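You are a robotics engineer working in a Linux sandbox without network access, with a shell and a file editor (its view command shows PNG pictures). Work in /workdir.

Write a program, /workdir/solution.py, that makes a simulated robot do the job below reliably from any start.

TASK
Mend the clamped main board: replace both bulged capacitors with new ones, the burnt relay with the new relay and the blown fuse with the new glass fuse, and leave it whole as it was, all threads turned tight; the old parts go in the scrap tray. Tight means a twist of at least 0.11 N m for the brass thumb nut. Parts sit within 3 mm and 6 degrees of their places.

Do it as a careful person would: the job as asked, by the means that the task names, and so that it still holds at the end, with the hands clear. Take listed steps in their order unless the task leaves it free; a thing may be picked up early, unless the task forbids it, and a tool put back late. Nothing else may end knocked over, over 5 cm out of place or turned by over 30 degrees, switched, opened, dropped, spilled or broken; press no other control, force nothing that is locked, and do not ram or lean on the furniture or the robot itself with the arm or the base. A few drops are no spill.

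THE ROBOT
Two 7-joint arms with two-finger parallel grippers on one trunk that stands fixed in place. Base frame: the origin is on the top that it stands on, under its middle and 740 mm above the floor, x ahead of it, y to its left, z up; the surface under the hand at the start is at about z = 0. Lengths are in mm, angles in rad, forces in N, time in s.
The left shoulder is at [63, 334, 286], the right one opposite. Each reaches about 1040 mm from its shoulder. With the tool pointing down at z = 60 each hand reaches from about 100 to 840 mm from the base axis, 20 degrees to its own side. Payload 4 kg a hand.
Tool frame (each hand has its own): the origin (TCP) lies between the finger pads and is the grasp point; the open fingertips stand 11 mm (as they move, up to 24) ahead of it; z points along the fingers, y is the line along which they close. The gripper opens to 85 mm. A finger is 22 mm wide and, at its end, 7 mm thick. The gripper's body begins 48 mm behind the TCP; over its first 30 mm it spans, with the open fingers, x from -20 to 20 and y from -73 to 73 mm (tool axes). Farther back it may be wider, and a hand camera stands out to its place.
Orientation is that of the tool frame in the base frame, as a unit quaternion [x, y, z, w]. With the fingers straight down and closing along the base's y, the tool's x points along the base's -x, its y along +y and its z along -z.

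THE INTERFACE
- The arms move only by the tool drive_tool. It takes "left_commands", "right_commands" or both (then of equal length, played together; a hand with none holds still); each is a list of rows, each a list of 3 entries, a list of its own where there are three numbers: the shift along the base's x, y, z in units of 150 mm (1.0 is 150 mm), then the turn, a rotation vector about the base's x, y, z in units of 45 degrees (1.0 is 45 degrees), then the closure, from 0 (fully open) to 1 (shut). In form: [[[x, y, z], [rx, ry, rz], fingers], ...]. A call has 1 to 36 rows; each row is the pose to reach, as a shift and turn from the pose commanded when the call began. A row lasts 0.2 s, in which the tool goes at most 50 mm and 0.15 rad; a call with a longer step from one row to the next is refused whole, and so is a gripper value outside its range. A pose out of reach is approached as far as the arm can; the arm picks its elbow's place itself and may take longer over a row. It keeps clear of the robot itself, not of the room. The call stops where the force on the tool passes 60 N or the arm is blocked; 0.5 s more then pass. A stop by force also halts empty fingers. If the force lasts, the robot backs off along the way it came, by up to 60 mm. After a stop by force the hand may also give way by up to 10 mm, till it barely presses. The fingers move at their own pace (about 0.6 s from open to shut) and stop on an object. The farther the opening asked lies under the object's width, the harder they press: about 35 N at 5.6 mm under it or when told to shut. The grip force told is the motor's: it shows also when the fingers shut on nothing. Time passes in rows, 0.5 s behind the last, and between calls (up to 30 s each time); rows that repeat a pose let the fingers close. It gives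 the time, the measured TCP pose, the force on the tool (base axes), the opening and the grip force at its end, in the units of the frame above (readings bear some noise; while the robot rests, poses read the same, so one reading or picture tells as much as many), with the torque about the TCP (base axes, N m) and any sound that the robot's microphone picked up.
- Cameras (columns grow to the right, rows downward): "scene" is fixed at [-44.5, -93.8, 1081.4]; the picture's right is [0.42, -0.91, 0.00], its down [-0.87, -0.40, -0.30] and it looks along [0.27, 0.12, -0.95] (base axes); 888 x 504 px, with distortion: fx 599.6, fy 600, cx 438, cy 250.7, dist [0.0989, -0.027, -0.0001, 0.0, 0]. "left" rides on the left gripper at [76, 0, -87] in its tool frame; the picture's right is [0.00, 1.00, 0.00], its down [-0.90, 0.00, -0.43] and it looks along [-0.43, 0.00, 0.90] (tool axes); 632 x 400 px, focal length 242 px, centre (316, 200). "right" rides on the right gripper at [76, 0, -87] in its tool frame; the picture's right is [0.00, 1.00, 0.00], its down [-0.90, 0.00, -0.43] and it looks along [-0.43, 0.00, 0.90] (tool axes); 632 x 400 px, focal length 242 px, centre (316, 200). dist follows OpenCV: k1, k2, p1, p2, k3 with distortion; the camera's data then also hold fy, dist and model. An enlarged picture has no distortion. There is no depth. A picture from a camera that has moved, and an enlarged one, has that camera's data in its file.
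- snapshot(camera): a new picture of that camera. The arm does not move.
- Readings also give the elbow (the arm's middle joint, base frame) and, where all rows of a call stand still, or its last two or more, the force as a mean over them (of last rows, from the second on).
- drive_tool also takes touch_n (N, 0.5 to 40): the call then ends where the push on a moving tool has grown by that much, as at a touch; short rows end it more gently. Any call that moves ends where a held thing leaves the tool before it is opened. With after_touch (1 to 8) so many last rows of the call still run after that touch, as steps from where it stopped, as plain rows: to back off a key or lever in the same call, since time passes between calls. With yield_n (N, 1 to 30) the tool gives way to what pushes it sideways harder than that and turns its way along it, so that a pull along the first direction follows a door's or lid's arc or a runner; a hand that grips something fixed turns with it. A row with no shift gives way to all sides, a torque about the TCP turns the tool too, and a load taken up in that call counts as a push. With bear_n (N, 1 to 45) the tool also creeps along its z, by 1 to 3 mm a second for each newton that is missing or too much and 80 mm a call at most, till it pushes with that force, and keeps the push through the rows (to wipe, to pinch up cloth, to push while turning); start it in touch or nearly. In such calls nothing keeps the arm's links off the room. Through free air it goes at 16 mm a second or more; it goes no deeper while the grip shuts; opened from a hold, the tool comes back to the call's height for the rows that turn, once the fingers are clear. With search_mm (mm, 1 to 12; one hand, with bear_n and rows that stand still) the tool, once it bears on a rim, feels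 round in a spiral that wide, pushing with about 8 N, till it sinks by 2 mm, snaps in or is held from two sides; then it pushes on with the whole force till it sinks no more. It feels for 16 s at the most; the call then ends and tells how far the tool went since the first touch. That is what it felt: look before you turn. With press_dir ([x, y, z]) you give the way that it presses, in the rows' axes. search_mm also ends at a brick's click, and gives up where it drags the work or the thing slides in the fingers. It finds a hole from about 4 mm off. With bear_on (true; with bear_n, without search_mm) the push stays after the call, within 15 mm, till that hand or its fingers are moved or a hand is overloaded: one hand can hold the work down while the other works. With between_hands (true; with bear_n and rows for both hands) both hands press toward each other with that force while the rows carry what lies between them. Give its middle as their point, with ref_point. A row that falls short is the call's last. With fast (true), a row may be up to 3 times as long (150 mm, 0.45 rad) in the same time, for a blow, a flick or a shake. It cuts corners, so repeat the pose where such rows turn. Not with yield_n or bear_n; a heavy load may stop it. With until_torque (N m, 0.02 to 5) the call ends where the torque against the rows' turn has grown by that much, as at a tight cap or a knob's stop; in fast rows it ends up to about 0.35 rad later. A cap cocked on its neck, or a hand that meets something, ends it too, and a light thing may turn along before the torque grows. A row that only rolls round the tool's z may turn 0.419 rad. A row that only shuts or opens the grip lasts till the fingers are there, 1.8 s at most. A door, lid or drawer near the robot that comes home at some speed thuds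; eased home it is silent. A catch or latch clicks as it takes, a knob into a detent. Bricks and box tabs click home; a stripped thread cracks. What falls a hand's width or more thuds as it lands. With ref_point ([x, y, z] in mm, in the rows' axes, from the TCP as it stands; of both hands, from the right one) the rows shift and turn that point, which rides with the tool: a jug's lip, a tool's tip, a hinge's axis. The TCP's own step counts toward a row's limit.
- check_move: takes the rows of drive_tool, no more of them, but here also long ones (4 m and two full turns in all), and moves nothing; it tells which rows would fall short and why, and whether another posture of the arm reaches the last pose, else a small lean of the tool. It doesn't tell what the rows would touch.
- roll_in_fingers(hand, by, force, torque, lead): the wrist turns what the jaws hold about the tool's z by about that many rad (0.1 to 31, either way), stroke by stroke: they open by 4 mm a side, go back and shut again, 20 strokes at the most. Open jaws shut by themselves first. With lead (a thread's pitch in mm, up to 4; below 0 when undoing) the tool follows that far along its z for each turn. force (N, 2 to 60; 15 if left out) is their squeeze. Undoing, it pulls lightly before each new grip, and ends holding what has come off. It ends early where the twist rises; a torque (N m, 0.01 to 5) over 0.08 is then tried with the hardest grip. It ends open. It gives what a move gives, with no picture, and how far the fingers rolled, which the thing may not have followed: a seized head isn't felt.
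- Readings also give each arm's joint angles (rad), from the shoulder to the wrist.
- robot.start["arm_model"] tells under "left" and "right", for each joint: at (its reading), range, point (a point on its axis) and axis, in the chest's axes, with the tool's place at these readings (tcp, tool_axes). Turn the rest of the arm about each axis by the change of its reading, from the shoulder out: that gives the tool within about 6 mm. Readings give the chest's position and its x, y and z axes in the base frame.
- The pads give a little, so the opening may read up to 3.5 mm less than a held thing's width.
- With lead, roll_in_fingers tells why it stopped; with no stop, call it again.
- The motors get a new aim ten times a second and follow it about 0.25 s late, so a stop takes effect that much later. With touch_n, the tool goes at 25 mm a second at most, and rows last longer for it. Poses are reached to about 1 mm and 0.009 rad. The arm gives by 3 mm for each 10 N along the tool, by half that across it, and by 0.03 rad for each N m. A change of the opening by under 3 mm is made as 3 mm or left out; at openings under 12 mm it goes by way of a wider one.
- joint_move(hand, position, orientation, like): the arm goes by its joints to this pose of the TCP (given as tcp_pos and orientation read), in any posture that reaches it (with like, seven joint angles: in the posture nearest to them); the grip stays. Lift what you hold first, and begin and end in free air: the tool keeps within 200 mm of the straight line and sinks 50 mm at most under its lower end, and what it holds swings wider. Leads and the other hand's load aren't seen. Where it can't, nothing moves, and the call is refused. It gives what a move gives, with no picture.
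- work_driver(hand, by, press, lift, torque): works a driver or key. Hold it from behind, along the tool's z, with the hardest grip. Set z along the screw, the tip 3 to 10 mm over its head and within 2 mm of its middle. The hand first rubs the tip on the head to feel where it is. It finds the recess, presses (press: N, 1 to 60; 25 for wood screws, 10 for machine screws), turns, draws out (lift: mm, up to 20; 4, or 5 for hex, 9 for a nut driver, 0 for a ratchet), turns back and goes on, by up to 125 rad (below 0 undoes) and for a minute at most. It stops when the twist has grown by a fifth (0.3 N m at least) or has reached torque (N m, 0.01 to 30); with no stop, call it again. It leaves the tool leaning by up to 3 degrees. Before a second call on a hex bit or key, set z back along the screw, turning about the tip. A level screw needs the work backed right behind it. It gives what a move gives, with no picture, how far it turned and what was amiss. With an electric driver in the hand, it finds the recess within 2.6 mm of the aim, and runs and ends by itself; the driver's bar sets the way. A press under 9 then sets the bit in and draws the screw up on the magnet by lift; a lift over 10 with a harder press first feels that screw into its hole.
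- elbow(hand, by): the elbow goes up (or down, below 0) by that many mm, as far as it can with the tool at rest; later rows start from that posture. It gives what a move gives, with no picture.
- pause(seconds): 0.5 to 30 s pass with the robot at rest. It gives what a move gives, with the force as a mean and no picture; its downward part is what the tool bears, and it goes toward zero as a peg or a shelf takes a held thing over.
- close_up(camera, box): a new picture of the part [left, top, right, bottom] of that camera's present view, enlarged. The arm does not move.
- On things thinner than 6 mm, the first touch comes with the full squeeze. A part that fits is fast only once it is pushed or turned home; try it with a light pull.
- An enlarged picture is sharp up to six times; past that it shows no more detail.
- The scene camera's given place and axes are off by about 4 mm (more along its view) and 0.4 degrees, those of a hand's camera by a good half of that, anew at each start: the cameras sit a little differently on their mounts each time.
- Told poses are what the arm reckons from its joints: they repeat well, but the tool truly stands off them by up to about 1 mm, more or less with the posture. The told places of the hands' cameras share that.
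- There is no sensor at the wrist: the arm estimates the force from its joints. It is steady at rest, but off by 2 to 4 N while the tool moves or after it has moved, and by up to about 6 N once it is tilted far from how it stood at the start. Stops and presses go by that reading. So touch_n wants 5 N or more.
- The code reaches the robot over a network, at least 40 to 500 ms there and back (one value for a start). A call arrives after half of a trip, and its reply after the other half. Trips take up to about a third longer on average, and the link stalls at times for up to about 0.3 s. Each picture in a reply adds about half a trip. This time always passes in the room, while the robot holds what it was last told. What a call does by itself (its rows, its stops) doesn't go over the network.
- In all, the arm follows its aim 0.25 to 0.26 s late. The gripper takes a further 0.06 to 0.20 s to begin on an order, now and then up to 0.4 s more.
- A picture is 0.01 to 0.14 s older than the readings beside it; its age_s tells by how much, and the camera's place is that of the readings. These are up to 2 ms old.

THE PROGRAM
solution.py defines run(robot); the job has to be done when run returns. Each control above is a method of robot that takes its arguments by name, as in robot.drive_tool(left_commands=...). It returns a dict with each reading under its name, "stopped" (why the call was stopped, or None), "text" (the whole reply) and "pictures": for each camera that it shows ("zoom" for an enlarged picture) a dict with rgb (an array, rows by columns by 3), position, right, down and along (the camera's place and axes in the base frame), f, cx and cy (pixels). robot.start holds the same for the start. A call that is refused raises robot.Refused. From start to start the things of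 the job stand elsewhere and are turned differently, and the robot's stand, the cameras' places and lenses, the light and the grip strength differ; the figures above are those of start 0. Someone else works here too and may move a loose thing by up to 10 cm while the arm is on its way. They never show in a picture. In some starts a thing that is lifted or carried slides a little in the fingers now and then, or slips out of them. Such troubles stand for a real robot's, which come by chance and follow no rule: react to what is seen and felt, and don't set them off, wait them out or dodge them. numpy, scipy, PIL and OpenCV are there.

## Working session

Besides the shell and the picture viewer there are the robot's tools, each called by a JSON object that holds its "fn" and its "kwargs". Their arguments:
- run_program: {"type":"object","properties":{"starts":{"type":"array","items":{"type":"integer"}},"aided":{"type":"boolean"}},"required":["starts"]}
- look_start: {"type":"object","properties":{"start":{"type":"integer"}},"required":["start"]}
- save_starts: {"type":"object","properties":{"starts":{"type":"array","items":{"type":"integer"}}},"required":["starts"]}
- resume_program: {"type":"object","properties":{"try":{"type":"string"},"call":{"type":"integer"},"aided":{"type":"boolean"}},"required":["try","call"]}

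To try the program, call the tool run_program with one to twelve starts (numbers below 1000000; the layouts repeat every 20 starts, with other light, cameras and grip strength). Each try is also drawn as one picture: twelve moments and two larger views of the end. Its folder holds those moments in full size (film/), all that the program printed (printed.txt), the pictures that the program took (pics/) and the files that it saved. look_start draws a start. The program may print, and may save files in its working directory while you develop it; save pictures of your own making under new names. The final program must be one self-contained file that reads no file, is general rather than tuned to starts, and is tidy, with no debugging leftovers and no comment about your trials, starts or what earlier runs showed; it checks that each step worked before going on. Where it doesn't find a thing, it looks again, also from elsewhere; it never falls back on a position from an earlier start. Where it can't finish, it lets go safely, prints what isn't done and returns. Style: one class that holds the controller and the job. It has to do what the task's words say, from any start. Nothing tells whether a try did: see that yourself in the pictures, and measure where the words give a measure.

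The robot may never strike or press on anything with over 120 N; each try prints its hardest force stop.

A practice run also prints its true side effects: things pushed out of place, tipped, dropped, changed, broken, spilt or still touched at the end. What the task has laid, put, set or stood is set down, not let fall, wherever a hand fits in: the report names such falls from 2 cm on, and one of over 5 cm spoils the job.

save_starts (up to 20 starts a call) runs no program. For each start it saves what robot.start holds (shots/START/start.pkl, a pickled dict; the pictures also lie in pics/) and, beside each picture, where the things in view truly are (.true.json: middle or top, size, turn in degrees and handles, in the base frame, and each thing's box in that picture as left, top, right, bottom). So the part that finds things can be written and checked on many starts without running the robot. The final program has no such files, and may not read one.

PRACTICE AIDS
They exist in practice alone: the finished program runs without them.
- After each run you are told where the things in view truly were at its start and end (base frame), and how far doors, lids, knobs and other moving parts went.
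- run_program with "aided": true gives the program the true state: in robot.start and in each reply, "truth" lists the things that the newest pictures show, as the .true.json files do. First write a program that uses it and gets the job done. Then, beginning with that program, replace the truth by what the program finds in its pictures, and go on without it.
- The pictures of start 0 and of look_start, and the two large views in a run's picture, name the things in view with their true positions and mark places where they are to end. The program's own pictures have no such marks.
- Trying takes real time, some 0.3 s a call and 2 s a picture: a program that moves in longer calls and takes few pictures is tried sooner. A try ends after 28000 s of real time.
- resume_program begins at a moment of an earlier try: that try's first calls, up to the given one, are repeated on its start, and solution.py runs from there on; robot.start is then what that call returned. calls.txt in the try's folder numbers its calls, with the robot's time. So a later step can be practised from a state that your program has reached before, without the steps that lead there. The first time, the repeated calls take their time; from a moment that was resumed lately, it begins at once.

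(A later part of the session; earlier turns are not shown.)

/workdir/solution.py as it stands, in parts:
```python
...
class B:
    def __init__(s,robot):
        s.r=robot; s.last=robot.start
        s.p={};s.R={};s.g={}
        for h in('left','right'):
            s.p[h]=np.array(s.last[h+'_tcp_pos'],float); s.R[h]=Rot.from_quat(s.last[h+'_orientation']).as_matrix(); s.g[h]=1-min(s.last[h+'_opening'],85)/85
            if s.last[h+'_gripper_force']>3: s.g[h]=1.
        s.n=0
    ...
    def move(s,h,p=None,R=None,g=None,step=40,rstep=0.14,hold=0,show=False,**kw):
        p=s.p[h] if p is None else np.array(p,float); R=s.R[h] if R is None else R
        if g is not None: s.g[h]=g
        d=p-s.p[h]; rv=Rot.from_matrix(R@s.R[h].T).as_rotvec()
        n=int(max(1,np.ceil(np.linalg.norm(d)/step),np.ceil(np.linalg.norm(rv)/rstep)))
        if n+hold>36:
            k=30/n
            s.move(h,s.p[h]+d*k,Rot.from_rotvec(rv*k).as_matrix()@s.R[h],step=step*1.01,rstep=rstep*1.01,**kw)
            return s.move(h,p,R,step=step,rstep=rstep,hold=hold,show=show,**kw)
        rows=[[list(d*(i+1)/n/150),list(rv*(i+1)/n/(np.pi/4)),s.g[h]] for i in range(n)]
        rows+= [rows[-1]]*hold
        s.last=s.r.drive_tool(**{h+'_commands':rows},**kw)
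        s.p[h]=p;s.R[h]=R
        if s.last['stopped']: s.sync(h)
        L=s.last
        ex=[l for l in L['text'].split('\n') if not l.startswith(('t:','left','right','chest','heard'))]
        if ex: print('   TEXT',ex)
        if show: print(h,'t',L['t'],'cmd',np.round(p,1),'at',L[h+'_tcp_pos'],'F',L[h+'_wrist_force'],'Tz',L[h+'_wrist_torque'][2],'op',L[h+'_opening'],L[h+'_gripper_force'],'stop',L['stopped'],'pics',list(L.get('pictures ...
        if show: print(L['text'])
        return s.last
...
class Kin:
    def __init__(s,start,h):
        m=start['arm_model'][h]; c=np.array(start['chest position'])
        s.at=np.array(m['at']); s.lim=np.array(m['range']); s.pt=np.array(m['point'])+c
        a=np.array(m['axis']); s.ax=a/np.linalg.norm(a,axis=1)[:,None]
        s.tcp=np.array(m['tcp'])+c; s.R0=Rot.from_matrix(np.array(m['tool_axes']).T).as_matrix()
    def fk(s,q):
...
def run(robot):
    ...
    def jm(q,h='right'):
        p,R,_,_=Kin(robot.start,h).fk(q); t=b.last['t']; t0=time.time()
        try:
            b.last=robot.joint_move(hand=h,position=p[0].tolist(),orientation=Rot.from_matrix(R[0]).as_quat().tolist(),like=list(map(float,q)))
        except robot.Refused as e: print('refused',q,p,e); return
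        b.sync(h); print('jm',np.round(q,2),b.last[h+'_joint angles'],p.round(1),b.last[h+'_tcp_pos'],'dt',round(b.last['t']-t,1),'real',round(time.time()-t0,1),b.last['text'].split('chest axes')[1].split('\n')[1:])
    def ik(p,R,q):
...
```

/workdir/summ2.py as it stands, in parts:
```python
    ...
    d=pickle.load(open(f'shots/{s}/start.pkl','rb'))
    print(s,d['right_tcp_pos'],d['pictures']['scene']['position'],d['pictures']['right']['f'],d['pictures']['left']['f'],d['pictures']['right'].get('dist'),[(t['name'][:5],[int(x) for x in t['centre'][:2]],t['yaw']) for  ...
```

View /workdir/v/a.png

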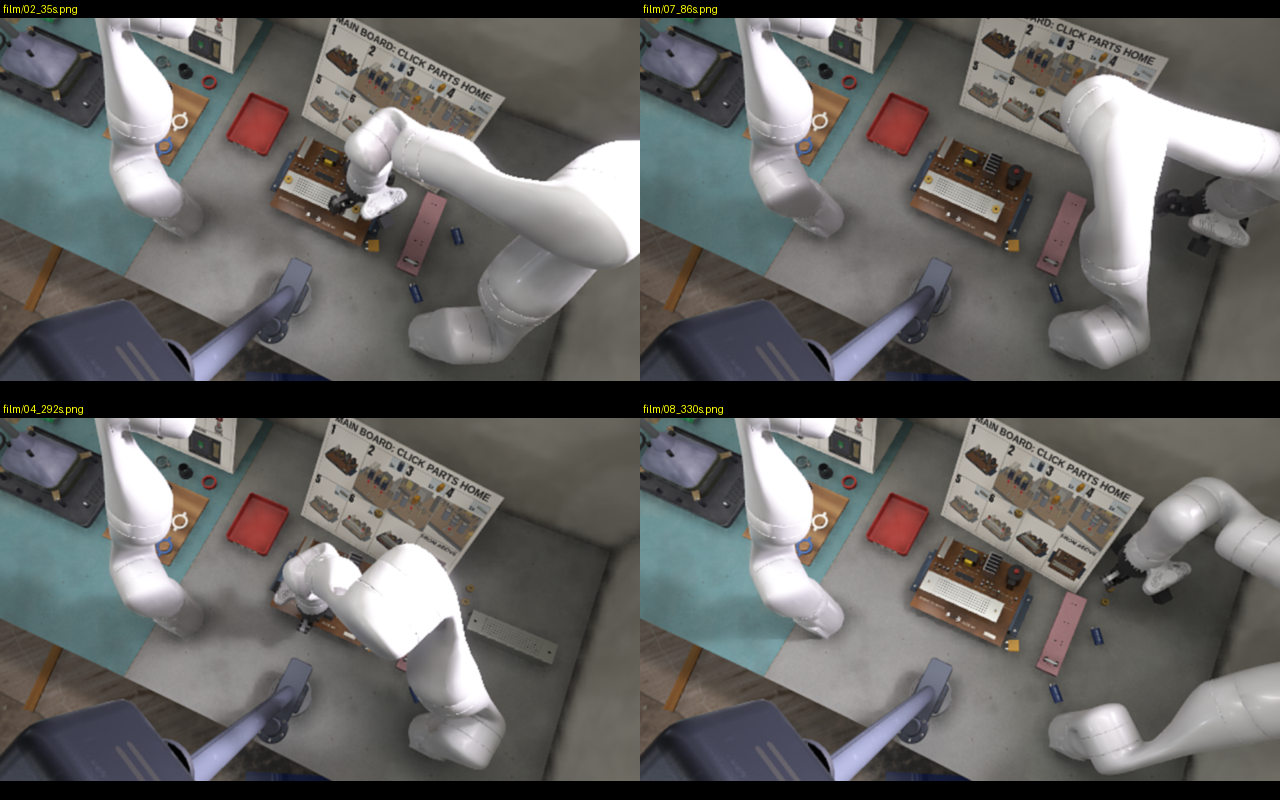

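```bash
mkdir -p /workdir/src && cd /workdir && cat runs/002_start0/nut.json
cat > src/p0_head.py <<'E'
"""Mend the clamped main board with two arms and their hand cameras.

Lengths are in mm, forces in N. A pose is a 4 x 4 matrix in the base frame.
The board's frame lies on the bench under the middle of the shield cover, with y along the cover.
A part's frame lies in the middle of its underside, with z up and its stripe or triangle toward -x.
"""
from itertools import product

import cv2
import numpy as np
from scipy.optimize import least_squares
from scipy.spatial.transform import Rotation

LEFT, RIGHT = "left", "right"
OTHER = {LEFT: RIGHT, RIGHT: LEFT}
DOWN = np.diag([-1.0, 1.0, -1.0, 1.0])
FAR = 40.0  # gaps wider than this all count the same

# The board's drawing, in the board's frame.
BOARD_TOP = 35.5
COVER_TOP = 83.3
STUD_TOP = 90.0
STUDS = (89.0, -89.0)
CAPACITOR_SOCKETS = (54.0, 18.0, -18.0)
RELAY_SOCKET = -54.0
FUSE_SEAT = (-49.0, 0.0, 46.0)
THREAD_PITCH = 0.8

# Half extents along x and y, corner radius and height of each part's body.
BODIES = {
    "capacitor": (11.0, 11.0, 11.0, 40.0),
    "relay": (14.0, 7.0, 0.0, 26.0),
    "fuse": (3.15, 3.15, 3.15, 32.0),
    "nut": (9.2, 9.2, 9.2, 14.0),
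    "cover": (26.0, 102.0, 0.0, 47.5),
}
PIN_LENGTH = 6.0

# What stands fixed round the board: x from, x to, y from, y to, height.
FIXTURES = {
    "board": [(-66, 148, -140, 114, 36), (-21, 103, -149, -137, 42), (-21, 103, 112, 123, 42),
              (-21, 103, -170, -147, 8), (-21, 103, 121, 145, 8), (-59, -48, -122, -90, 47),
              (36, 146, -130, 105, 54), (68, 142, -122, 97, 98)],
    "clips": [(-56, -42, -18, -10, 50), (-56, -42, 10, 18, 50)],
    "walls": [(435, 900, -900, 1500, 2000), (-900, 900, -900, -610, 2000)],
    "next bench": [(-100, 435, 395, 700, 90), (225, 435, 375, 900, 275), (-300, 435, 640, 1500, 330)],
}


def pose(place=(0, 0, 0), axes=np.eye(3)):
    frame = np.eye(4)
    frame[:3, :3], frame[:3, 3] = axes, place
    return frame


def shift(x=0.0, y=0.0, z=0.0):
    return pose((x, y, z))


def turn(axis, degrees):
    frame = np.eye(4)
    i, j = {"x": (1, 2), "y": (2, 0), "z": (0, 1)}[axis]
    cos, sin = np.cos(np.radians(degrees)), np.sin(np.radians(degrees))
    frame[i, i], frame[i, j], frame[j, i], frame[j, j] = cos, -sin, sin, cos
    return frame


def twist(six):
    """The pose that is shifted by the first three numbers and turned by the last three."""
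    return pose(six[:3], Rotation.from_rotvec(six[3:]).as_matrix())


def inverse(frame):
    return np.linalg.inv(frame)


def carry(frame, points):
    """Points of a frame (or of a stack of frames) in the frame's parent."""
    return np.asarray(points, float) @ np.swapaxes(frame[..., :3, :3], -1, -2) + (
        frame[:3, 3] if frame.ndim == 2 else frame[..., None, :3, 3])


def difference(start, goal):
    """The shift and the rotation vector that lead from one pose (or stack of poses) to another."""
    rotation = goal[..., :3, :3] @ np.swapaxes(start[..., :3, :3], -1, -2)
    return goal[..., :3, 3] - start[..., :3, 3], Rotation.from_matrix(rotation).as_rotvec()


def norm(vectors):
    return np.linalg.norm(vectors, axis=-1)


def unit(vectors):
    return vectors / np.maximum(norm(vectors), 1e-9)[..., None]


def solid(frame, x0, x1, y0, y1, z0, z1, radius=0.0):
    """A box in a frame, its upright edges rounded by the radius."""
    half = np.array([(x1 - x0) / 2 - radius, (y1 - y0) / 2 - radius, (z1 - z0) / 2])
    return frame @ shift((x0 + x1) / 2, (y0 + y1) / 2, (z0 + z1) / 2), half, radius


def fingertip(width):
    """How far the fingertips stand ahead of the TCP at this opening."""
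    return 23.7 - 0.9 * (57.2 - np.sqrt(57.2 ** 2 - (width / 2 - 4.7) ** 2))


class Mender:
    def __init__(self, robot):
        self.robot = robot
        self.now = dict(robot.start)
        self.random = np.random.default_rng(0)
        self.arms = {hand: self.read_arm(hand) for hand in OTHER}
        self.aim = {hand: self.tool(hand) for hand in OTHER}
        self.closure = {hand: 0.0 for hand in OTHER}
        self.held = {hand: None for hand in OTHER}  # kind and pose in the tool's frame
        self.mount = {hand: inverse(self.tool(hand)) @ self.told_camera(robot.start["pictures"][hand])
                      for hand in OTHER}
        self.mount_error = {hand: np.eye(4) for hand in OTHER}
        self.board = None
        self.things = {}  # name: kind and pose of each part that is not in a hand
        self.solids = {
            "bench": [solid(np.eye(4), -2000, 2000, -2000, 2000, -500, 0)],
            "trunk": [solid(np.eye(4), -50, 50, -50, 50, 0, 106, 50),
                      solid(np.eye(4), -120, 83, -26, 26, 0, 108),
                      solid(shift(z=104) @ turn("y", -14), -24, 24, -24, 24, 0, 700, 24),
                      solid(np.eye(4), -320, -20, -120, 120, 640, 950)],
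        }
E
cat > src/p1_motion.py <<'E'

    # ---------------------------------------------------------------- readings

    def call(self, control, **arguments):
        reply = getattr(self.robot, control)(**arguments)
        self.now.update(reply)
        return reply

    def tool(self, hand):
        return pose(self.now[hand + "_tcp_pos"], Rotation.from_quat(self.now[hand + "_orientation"]).as_matrix())

    def joints(self, hand):
        return np.array(self.now[hand + "_joint angles"], float)

    def opening(self, hand):
        return float(self.now[hand + "_opening"])

    def force(self, hand):
        return np.array(self.now[hand + "_wrist_force"], float)

    def heard(self, *sounds):
        lines = [line for line in self.now["text"].splitlines() if "heard" in line]
        return any(sound in line for line in lines for sound in sounds)

    # ---------------------------------------------------------------- kinematics

    def read_arm(self, hand):
        model, chest = self.robot.start["arm_model"][hand], np.array(self.robot.start["chest position"])
        axes = unit(np.array(model["axis"], float))
        cross = np.cross(axes[:, None], -np.eye(3))
        tool_axes = Rotation.from_matrix(np.array(model["tool_axes"]).T).as_matrix()
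        return {"at": np.array(model["at"]), "range": np.array(model["range"]), "axes": axes, "cross": cross,
                "points": np.array(model["point"]) + chest, "tool": pose(np.array(model["tcp"]) + chest, tool_axes)}

    def forward(self, hand, joints):
        """Tool poses, joint points and joint axes for a stack of postures."""
        arm = self.arms[hand]
        angles = (joints - arm["at"])[:, :, None, None]
        steps = np.eye(3) + np.sin(angles) * arm["cross"] + (1 - np.cos(angles)) * (arm["cross"] @ arm["cross"])
        frames = np.tile(np.eye(4), (len(joints), 1, 1))
        points, axes = np.empty((2, len(joints), 7, 3))
        for i, (point, axis) in enumerate(zip(arm["points"], arm["axes"])):
            points[:, i] = frames[:, :3, :3] @ point + frames[:, :3, 3]
            axes[:, i] = frames[:, :3, :3] @ axis
            frames[:, :3, :3] = frames[:, :3, :3] @ steps[:, i]
            frames[:, :3, 3] = points[:, i] - frames[:, :3, :3] @ point
        return frames @ arm["tool"], points, axes

    def converge(self, hand, joints, goals, rounds, inset=0.0):
        """Least-norm steps toward the goals, as the arm takes them; also how well each posture serves."""
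        low, high = self.arms[hand]["range"].T
        for _ in range(rounds):
            tools, points, axes = self.forward(hand, joints)
            way, rotation = difference(tools, goals)
            error = np.hstack([way / 300, rotation])
            jacobian = np.concatenate([np.cross(axes, tools[:, None, :3, 3] - points) / 300, axes], axis=2)
            square = jacobian.transpose(0, 2, 1) @ jacobian
            damping = 1e-5 + 0.02 * (error ** 2).sum(axis=1)[:, None, None]
            step = (jacobian @ np.linalg.solve(square + damping * np.eye(6), error[..., None]))[..., 0]
            step *= np.minimum(1, 0.5 / np.maximum(np.abs(step).max(axis=1), 1e-9))[:, None]
            joints = np.clip(joints + step, low + inset, high - inset)
        ease = np.minimum(np.sqrt(np.abs(np.linalg.eigvalsh(square)[:, 0])),
                          2 * np.minimum(joints - low, high - joints).min(axis=1))
        return joints, np.where(norm(error) < 0.004, ease, 0.0)

    @staticmethod
    def fill_in(tracks):
        """Tracks of poses with the straight ways between them filled in."""
        filled = [tracks[:, 0]]
        for start, goal in zip(tracks.swapaxes(0, 1), tracks.swapaxes(0, 1)[1:]):
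            way, rotation = difference(start, goal)
            count = int(np.ceil(max(norm(way).max() / 14, norm(rotation).max() / 0.2, 1)))
            for share in np.arange(1, count + 1) / count:
                step = start.copy()
                step[:, :3, :3] = Rotation.from_rotvec(rotation * share).as_matrix() @ start[:, :3, :3]
                step[:, :3, 3] += way * share
                filled.append(step)
        return np.stack(filled, axis=1)

    def follow(self, hand, joints, tracks):
        """The postures that the arm passes along filled-in tracks, and the least ease on the way."""
        passed, least = [], np.ones(len(joints))
        for goals in tracks.swapaxes(0, 1):
            joints, ease = self.converge(hand, joints, goals, 3)
            passed.append(joints)
            least = np.minimum(least, ease)
        return np.stack(passed, axis=1), least

    # ---------------------------------------------------------------- clearance

    @staticmethod
    def hand_shape(width):
        """Balls (x, y, z, radius) that cover the gripper, camera and wrist, in the tool's frame."""
        half, tip, shut = width / 2, fingertip(width), 1 - width / 85
        finger = [(x, half + y, tip, 0) for x in (-11, 0, 11) for y in (0, 7)]
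        finger += [(x, half + 3.5, tip - back, 3.7) for x in (-7.5, 0, 7.5) for back in (5, 12, 19)]
        finger += [(x, half + y, tip - back, radius) for x in (-5, 5)
                   for y, back, radius in ((7, 27, 8), (12, 39, 9.5), (24, 51, 10))]
        finger += [(x, half + 8, tip - 48, 9) for x in (-12, 12)]
        knuckle, elbow = np.array([half + 24, tip - 51]), np.array([62 - 7 * shut, 24 * shut - 87])
        finger += [(0, *(knuckle + (elbow - knuckle) * share), 14) for share in (0.35, 0.7, 1)]
        finger += [(0, 18, -72, 27), (80, 8, -97, 29), (58, 26, -165, 32)]
        middle = [(50, 0, -110, 28), (0, 0, -108, 48), (0, 0, -145, 52), (0, 0, -185, 52), (0, 0, -225, 52),
                  (0, 0, -265, 60), (0, 0, -309, 72)]
        return np.vstack([finger, np.array(finger) * [1, -1, 1, 1], middle])

    def load_shape(self, hand):
        """Balls that cover what the hand holds, in the tool's frame."""
        if not self.held[hand]:
            return np.zeros((0, 4))
        kind, grip = self.held[hand]
        half_x, half_y, _, height = BODIES[kind]
        radius = min(half_x, half_y, height / 2, 13)
        low = radius - PIN_LENGTH * (kind in ("capacitor", "relay"))
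        spans = ((radius - half_x, half_x - radius), (radius - half_y, half_y - radius), (low, height - radius))
        centres = list(product(*(np.linspace(a, b, int(np.ceil((b - a) / (1.6 * radius))) + 1) for a, b in spans)))
        return np.c_[carry(grip, centres), np.full(len(centres), 1.25 * radius)]

    @staticmethod
    def placed(shape, frames):
        centres = carry(frames, shape[:, :3])
        return np.concatenate([centres, np.broadcast_to(shape[:, 3:], centres.shape[:-1] + (1,))], axis=-1)

    @staticmethod
    def arm_shape(points):
        """Balls over the column (4), the upper arm (7) and the forearm (4) for stacks of joint points."""
        shoulder, elbow, wrist = points[:, 1], points[:, 3], points[:, 5]
        centres = [points[:, 0] * [1, 1, 0] + [0, 0, z] for z in (25, 85, 145, 205)]
        centres += [shoulder + (elbow - shoulder) * share for share in (0, 0.17, 0.33, 0.5, 0.67, 0.83, 1)]
        centres += [elbow + (wrist - elbow) * share for share in (0.2, 0.4, 0.6, 0.8)]
        radii = np.array([58, 58, 58, 64, 80, 76, 68, 64, 68, 78, 86, 78, 66, 60, 66], float)
        return np.concatenate([np.stack(centres, axis=1), np.tile(radii[:, None], (len(points), 1, 1))], axis=2)

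    def body(self, hand, joints=None, width=None):
        """Balls over a whole arm, as it stands or in the given posture."""
        tools, points, _ = self.forward(hand, np.array([self.joints(hand) if joints is None else joints]))
        shape = self.hand_shape(self.opening(hand) if width is None else width)
        if joints is None:
            shape = np.vstack([shape, self.load_shape(hand)])
        return np.vstack([self.arm_shape(points)[0], self.placed(shape, tools[0])])

    def obstacles(self, skip=()):
        found = [each for name, solids in self.solids.items() if name not in skip for each in solids]
        for name, (kind, frame) in self.things.items():
            if name not in skip:
                half_x, half_y, radius, height = BODIES[kind]
                found.append(solid(frame, -half_x, half_x, -half_y, half_y, 0, height, radius))
        return found

    def gaps(self, balls, skip=(), others=None):
        """The distance from each ball to the nearest obstacle or other ball."""
        centres, radii = balls[..., :3].reshape(-1, 3), balls[..., 3].reshape(-1)
        gaps = np.full(len(radii), FAR)
        low, high = (centres - radii[:, None] - FAR).T.copy(), (centres + radii[:, None] + FAR).T.copy()

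        def near(middle, reach):
            close = (low[2] < middle[2] + reach[2]) & (high[2] > middle[2] - reach[2])
            for axis in (0, 1):
                close &= (low[axis] < middle[axis] + reach[axis]) & (high[axis] > middle[axis] - reach[axis])
            return np.flatnonzero(close)

        for frame, half, radius in self.obstacles(skip):
            which = near(frame[:3, 3], np.abs(frame[:3, :3]) @ half + radius)
            if len(which):
                x, y, z = (np.abs((centres[which] - frame[:3, 3]) @ frame[:3, :3]) - half).T
                flat = np.hypot(np.maximum(x, 0), np.maximum(y, 0)) + np.minimum(np.maximum(x, y), 0) - radius
                gap = np.hypot(np.maximum(flat, 0), np.maximum(z, 0)) + np.minimum(np.maximum(flat, z), 0)
                gaps[which] = np.minimum(gaps[which], gap - radii[which])
        for group in [] if others is None else np.array_split(others, 8):
            first, last = (group[:, :3] - group[:, 3:]).min(axis=0), (group[:, :3] + group[:, 3:]).max(axis=0)
            which = near((first + last) / 2, (last - first) / 2)
            if len(which):
                gap = (norm(centres[which, None] - group[:, :3]) - group[:, 3]).min(axis=1)
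                gaps[which] = np.minimum(gaps[which], gap - radii[which])
        return gaps.reshape(balls.shape[:-1])

    def arm_gaps(self, hand, joints, shape, others):
        """The gap of the arm's links to everything, the hand included, for a stack of postures."""
        tools, points, _ = self.forward(hand, joints)
        links = self.arm_shape(points)
        outer = self.placed(shape[shape[:, 3] > 9.9], tools)
        inner = norm(outer[:, :, None, :3] - links[:, None, :8, :3]) - outer[:, :, None, 3] - links[:, None, :8, 3]
        return np.minimum(self.gaps(links[:, 5:], others=others).min(axis=1), inner.min(axis=(1, 2))), tools

    # ---------------------------------------------------------------- planning

    def postures(self, hand, options, width=None, skip=(), others=None, slack=0.5, batches=8):
        """For options (cost, poses), yields the index and first and last posture of those that work, best first."""
        if not options:
            return
        shape = self.hand_shape(self.opening(hand) if width is None else width)
        others = self.body(OTHER[hand]) if others is None else others
        tracks = self.fill_in(np.array([poses for _, poses in options]))
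        room = self.gaps(self.placed(shape, tracks), skip, others)
        costs = np.array([cost for cost, _ in options], float)
        costs += 0.15 * np.maximum(0, 10 - room[:, :, shape[:, 3] > 7].min(axis=(1, 2)))
        room = room.min(axis=(1, 2))
        if self.held[hand]:
            load = self.placed(self.load_shape(hand), tracks[:, 0])
            room = np.minimum(room, self.gaps(load, skip, others).min(axis=1))
        wrists = carry(tracks, [(0, 0, -309)])[:, :, 0] - self.arms[hand]["points"][1]
        usable = np.flatnonzero((room >= slack) & (norm(wrists).max(axis=1) < 732) & (norm(wrists).min(axis=1) > 238))
        usable = usable[np.argsort(costs[usable], kind="stable")]
        low, high = self.arms[hand]["range"].T
        for first in range(0, min(len(usable), 10 * batches), 10):
            which = np.repeat(usable[first:first + 10], 24)
            seeds = self.random.uniform(low, high, (len(which), 7))
            seeds[:, 1] = np.abs(seeds[:, 1]) / 2
            seeds[::3] = self.joints(hand) + self.random.normal(0, 0.5, (len(seeds[::3]), 7))
            seeds[::24] = self.joints(hand)
            joints, ease = self.converge(hand, seeds, tracks[which, 0], 40, inset=0.08)
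            which, joints = which[ease > 0.08], joints[ease > 0.08]
            if not len(which):
                continue
            passed, ease = self.follow(hand, joints, tracks[which])
            gap = self.arm_gaps(hand, passed.reshape(-1, 7), shape, others)[0].reshape(len(which), -1).min(axis=1)
            travel = np.abs(joints - self.joints(hand)) * [1.5, 1.5, 1.2, 1.2, 0.8, 0.8, 0.4]
            total = (costs[which] + 0.4 * norm(travel) + 0.06 * np.maximum(0, 30 - gap)
                     + 8 * np.maximum(0, 0.25 - ease))
            for i in [i for i in np.argsort(total) if ease[i] > 0.08 and gap[i] > 0][:6]:
                yield which[i], passed[i, 0], passed[i, -1]

    def route(self, hand, goal):
        """Postures that lead from the present one to the goal without touching anything, or None."""
        start, others = self.joints(hand), self.body(OTHER[hand])
        shape = np.vstack([self.hand_shape(self.opening(hand)), self.load_shape(hand)])
        ends = np.array([start, goal])

        def room(joints):
            gap, tools = self.arm_gaps(hand, joints, shape, others)
            return np.minimum(gap, self.gaps(self.placed(shape, tools), others=others).min(axis=1))

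        spare = room(ends) - 1

        def free(a, b):
            stride = np.abs(b - a) @ [700, 700, 500, 500, 300, 300, 110]
            joints = np.linspace(a, b, int(stride / 24) + 3)
            wanted = np.minimum(14, (spare + 25 * norm(joints[:, None] - ends)).min(axis=1))
            return all((room(joints[part]) >= wanted[part]).all() for part in (slice(2, None, 5), slice(None)))

        if free(start, goal):
            return [goal]
        tools = self.forward(hand, ends)[0]
        for rise in (40, 90, 160, 260):
            raised = tools.copy()
            raised[:, 2, 3] = np.maximum(tools[:, 2, 3], tools[:, 2, 3].min() + rise)
            path = [start, *self.converge(hand, ends, raised, 15, inset=0.05)[0], goal]
            if all(free(a, b) for a, b in zip(path, path[1:])):
                return self.shortened(path, free)
        path = self.grow_trees(hand, start, goal, free)
        return path and self.shortened(path, free)

    def grow_trees(self, hand, start, goal, free):
        """Grows random trees of postures from both ends till they meet."""
        low, high = self.arms[hand]["range"].T
        trees = ([[start]], [[goal]])

        def nearest(tree, joints):
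            return tree[np.argmin([norm(branch[-1] - joints) for branch in tree])]

        for attempt in range(500):
            side = attempt % 2
            centre = start + (goal - start) * self.random.uniform()
            wish = np.clip(centre + self.random.normal(0, 0.3 + attempt / 400, 7), low + 0.08, high - 0.08)
            branch = nearest(trees[side], wish)
            tip = branch[-1] + (wish - branch[-1]) * min(1, self.random.uniform(0.2, 1) / norm(wish - branch[-1]))
            if free(branch[-1], tip):
                trees[side].append(branch + [tip])
                facing = nearest(trees[1 - side], tip)
                if free(tip, facing[-1]):
                    path = branch + [tip] + facing[::-1]
                    return path[::-1] if side else path
        return None

    @staticmethod
    def shortened(path, free):
        kept, at = [], 0
        while at < len(path) - 1:
            at = next(to for to in range(len(path) - 1, at, -1) if to == at + 1 or free(path[at], path[to]))
            kept.append(path[at])
        return kept

    # ---------------------------------------------------------------- moving

    def swing(self, hand, goal):
        """Goes straight in joint space, in pieces short enough for the tool to keep near a line."""
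        start = self.joints(hand)
        places = self.forward(hand, np.linspace(start, goal, 13))[0][:, :3, 3]
        bulge = norm(places - np.linspace(places[0], places[-1], 13)).max()
        if bulge > 110 or places[:, 2].min() < min(places[0, 2], places[-1, 2]) - 30:
            self.swing(hand, (start + goal) / 2)
            return self.swing(hand, goal)
        target = self.forward(hand, goal[None])[0][0]
        try:
            self.call("joint_move", hand=hand, position=target[:3, 3].tolist(), like=goal.tolist(),
                      orientation=Rotation.from_matrix(target[:3, :3]).as_quat().tolist())
        except self.robot.Refused as refusal:
            raise RuntimeError(f"the {hand} arm could not swing: {refusal}") from refusal
        self.aim[hand] = self.tool(hand) if self.now["stopped"] else target
        self.check_hold(hand)
        if self.now["stopped"] or np.abs(self.joints(hand) - goal).max() > 0.2:
            raise RuntimeError(f"the {hand} arm was held up: {self.now['stopped']}")

    def travel(self, hand, goal):
        path = self.route(hand, goal)
        for joints in path or []:
            if np.abs(joints - self.joints(hand)).max() > 0.004:
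                self.swing(hand, joints)
        return bool(path)

    def approach(self, hand, options, width=None, skip=(), slack=0.5):
        """Goes to the first pose of the best option whose poses can all be driven; returns that option's poses."""
        for tried, (index, joints, _) in enumerate(self.postures(hand, options, width, skip, slack=slack)):
            if self.travel(hand, joints):
                return options[index][1]
            if tried >= 5:
                break
        raise RuntimeError(f"the {hand} hand has no free way")

    def play(self, hand, way, rotation, count, dwell=0, **options):
        """Shifts and turns the tool evenly over so many rows, then dwells."""
        shares = np.minimum(np.arange(1, count + dwell + 1) / count, 1)
        rows = [[(way * share / 150).tolist(), (rotation * share / (np.pi / 4)).tolist(), self.closure[hand]]
                for share in shares]
        self.call("drive_tool", **{hand + "_commands": rows}, **options)
        aim = self.aim[hand]
        self.aim[hand] = pose(aim[:3, 3] + way, Rotation.from_rotvec(rotation).as_matrix() @ aim[:3, :3])
        if self.now["stopped"]:
            self.aim[hand] = self.tool(hand)
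        self.check_hold(hand)

    def drive(self, hand, goal, pace=25.0, dwell=0, **options):
        """Goes straight to a pose, by at most pace mm a row."""
        way, rotation = difference(self.aim[hand], goal)
        count = int(np.clip(np.ceil(max(norm(way) / pace, norm(rotation) / 0.12)), 1, 36 - dwell))
        self.play(hand, way, rotation, count, dwell, **options)

    def glide(self, hand, goal, pace=25.0):
        """Goes straight through free air and makes sure that the tool got there."""
        for _ in range(2):
            self.drive(hand, goal, pace)
            way, rotation = difference(self.tool(hand), goal)
            if self.now["stopped"]:
                break
            if norm(way) < 2.5 and norm(rotation) < 0.04:
                return
            self.aim[hand] = self.tool(hand)
        raise RuntimeError(f"the {hand} hand was held up: {self.now['stopped']}")

    def settle(self, hand, goal, within=0.25):
        """Trims the aim until the measured pose is on the goal."""
        for _ in range(4):
            way, rotation = difference(self.tool(hand), goal)
            if norm(way) < within and norm(rotation) < within / 50:
                break
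            self.play(hand, way, rotation, 1 + int(max(norm(way) / 10, norm(rotation) / 0.1)), 1)

    def set_fingers(self, hand, width):
        self.closure[hand] = float(np.clip(1 - width / 85, 0, 1))
        self.play(hand, np.zeros(3), np.zeros(3), 1)

    def check_hold(self, hand):
        if self.held[hand] and self.opening(hand) < self.grip_width[hand] - 3:
            kind, self.held[hand] = self.held[hand][0], None
            raise RuntimeError(f"the {kind} slipped out of the {hand} hand")
E
cat > build.py <<'E'
import sys,glob
t=''.join(open(f).read() for f in sorted(glob.glob('src/p*.py')))
open('job.py','w').write(t)
for f in sys.argv[1:]: t+='\n'+open(f).read()
open('solution.py','w').write(t)
E
```

```text
{"position": [224.8, 29.2, 317.1], "right": [0.0004, 1.0, -0.0008], "down": [0.9027, -0.0, 0.4303], "along": [0.4303, -0.001, -0.9027], "f": 1701.2, "cx": 1024.8, "cy": 877.2, "age_s": 0.115}
```

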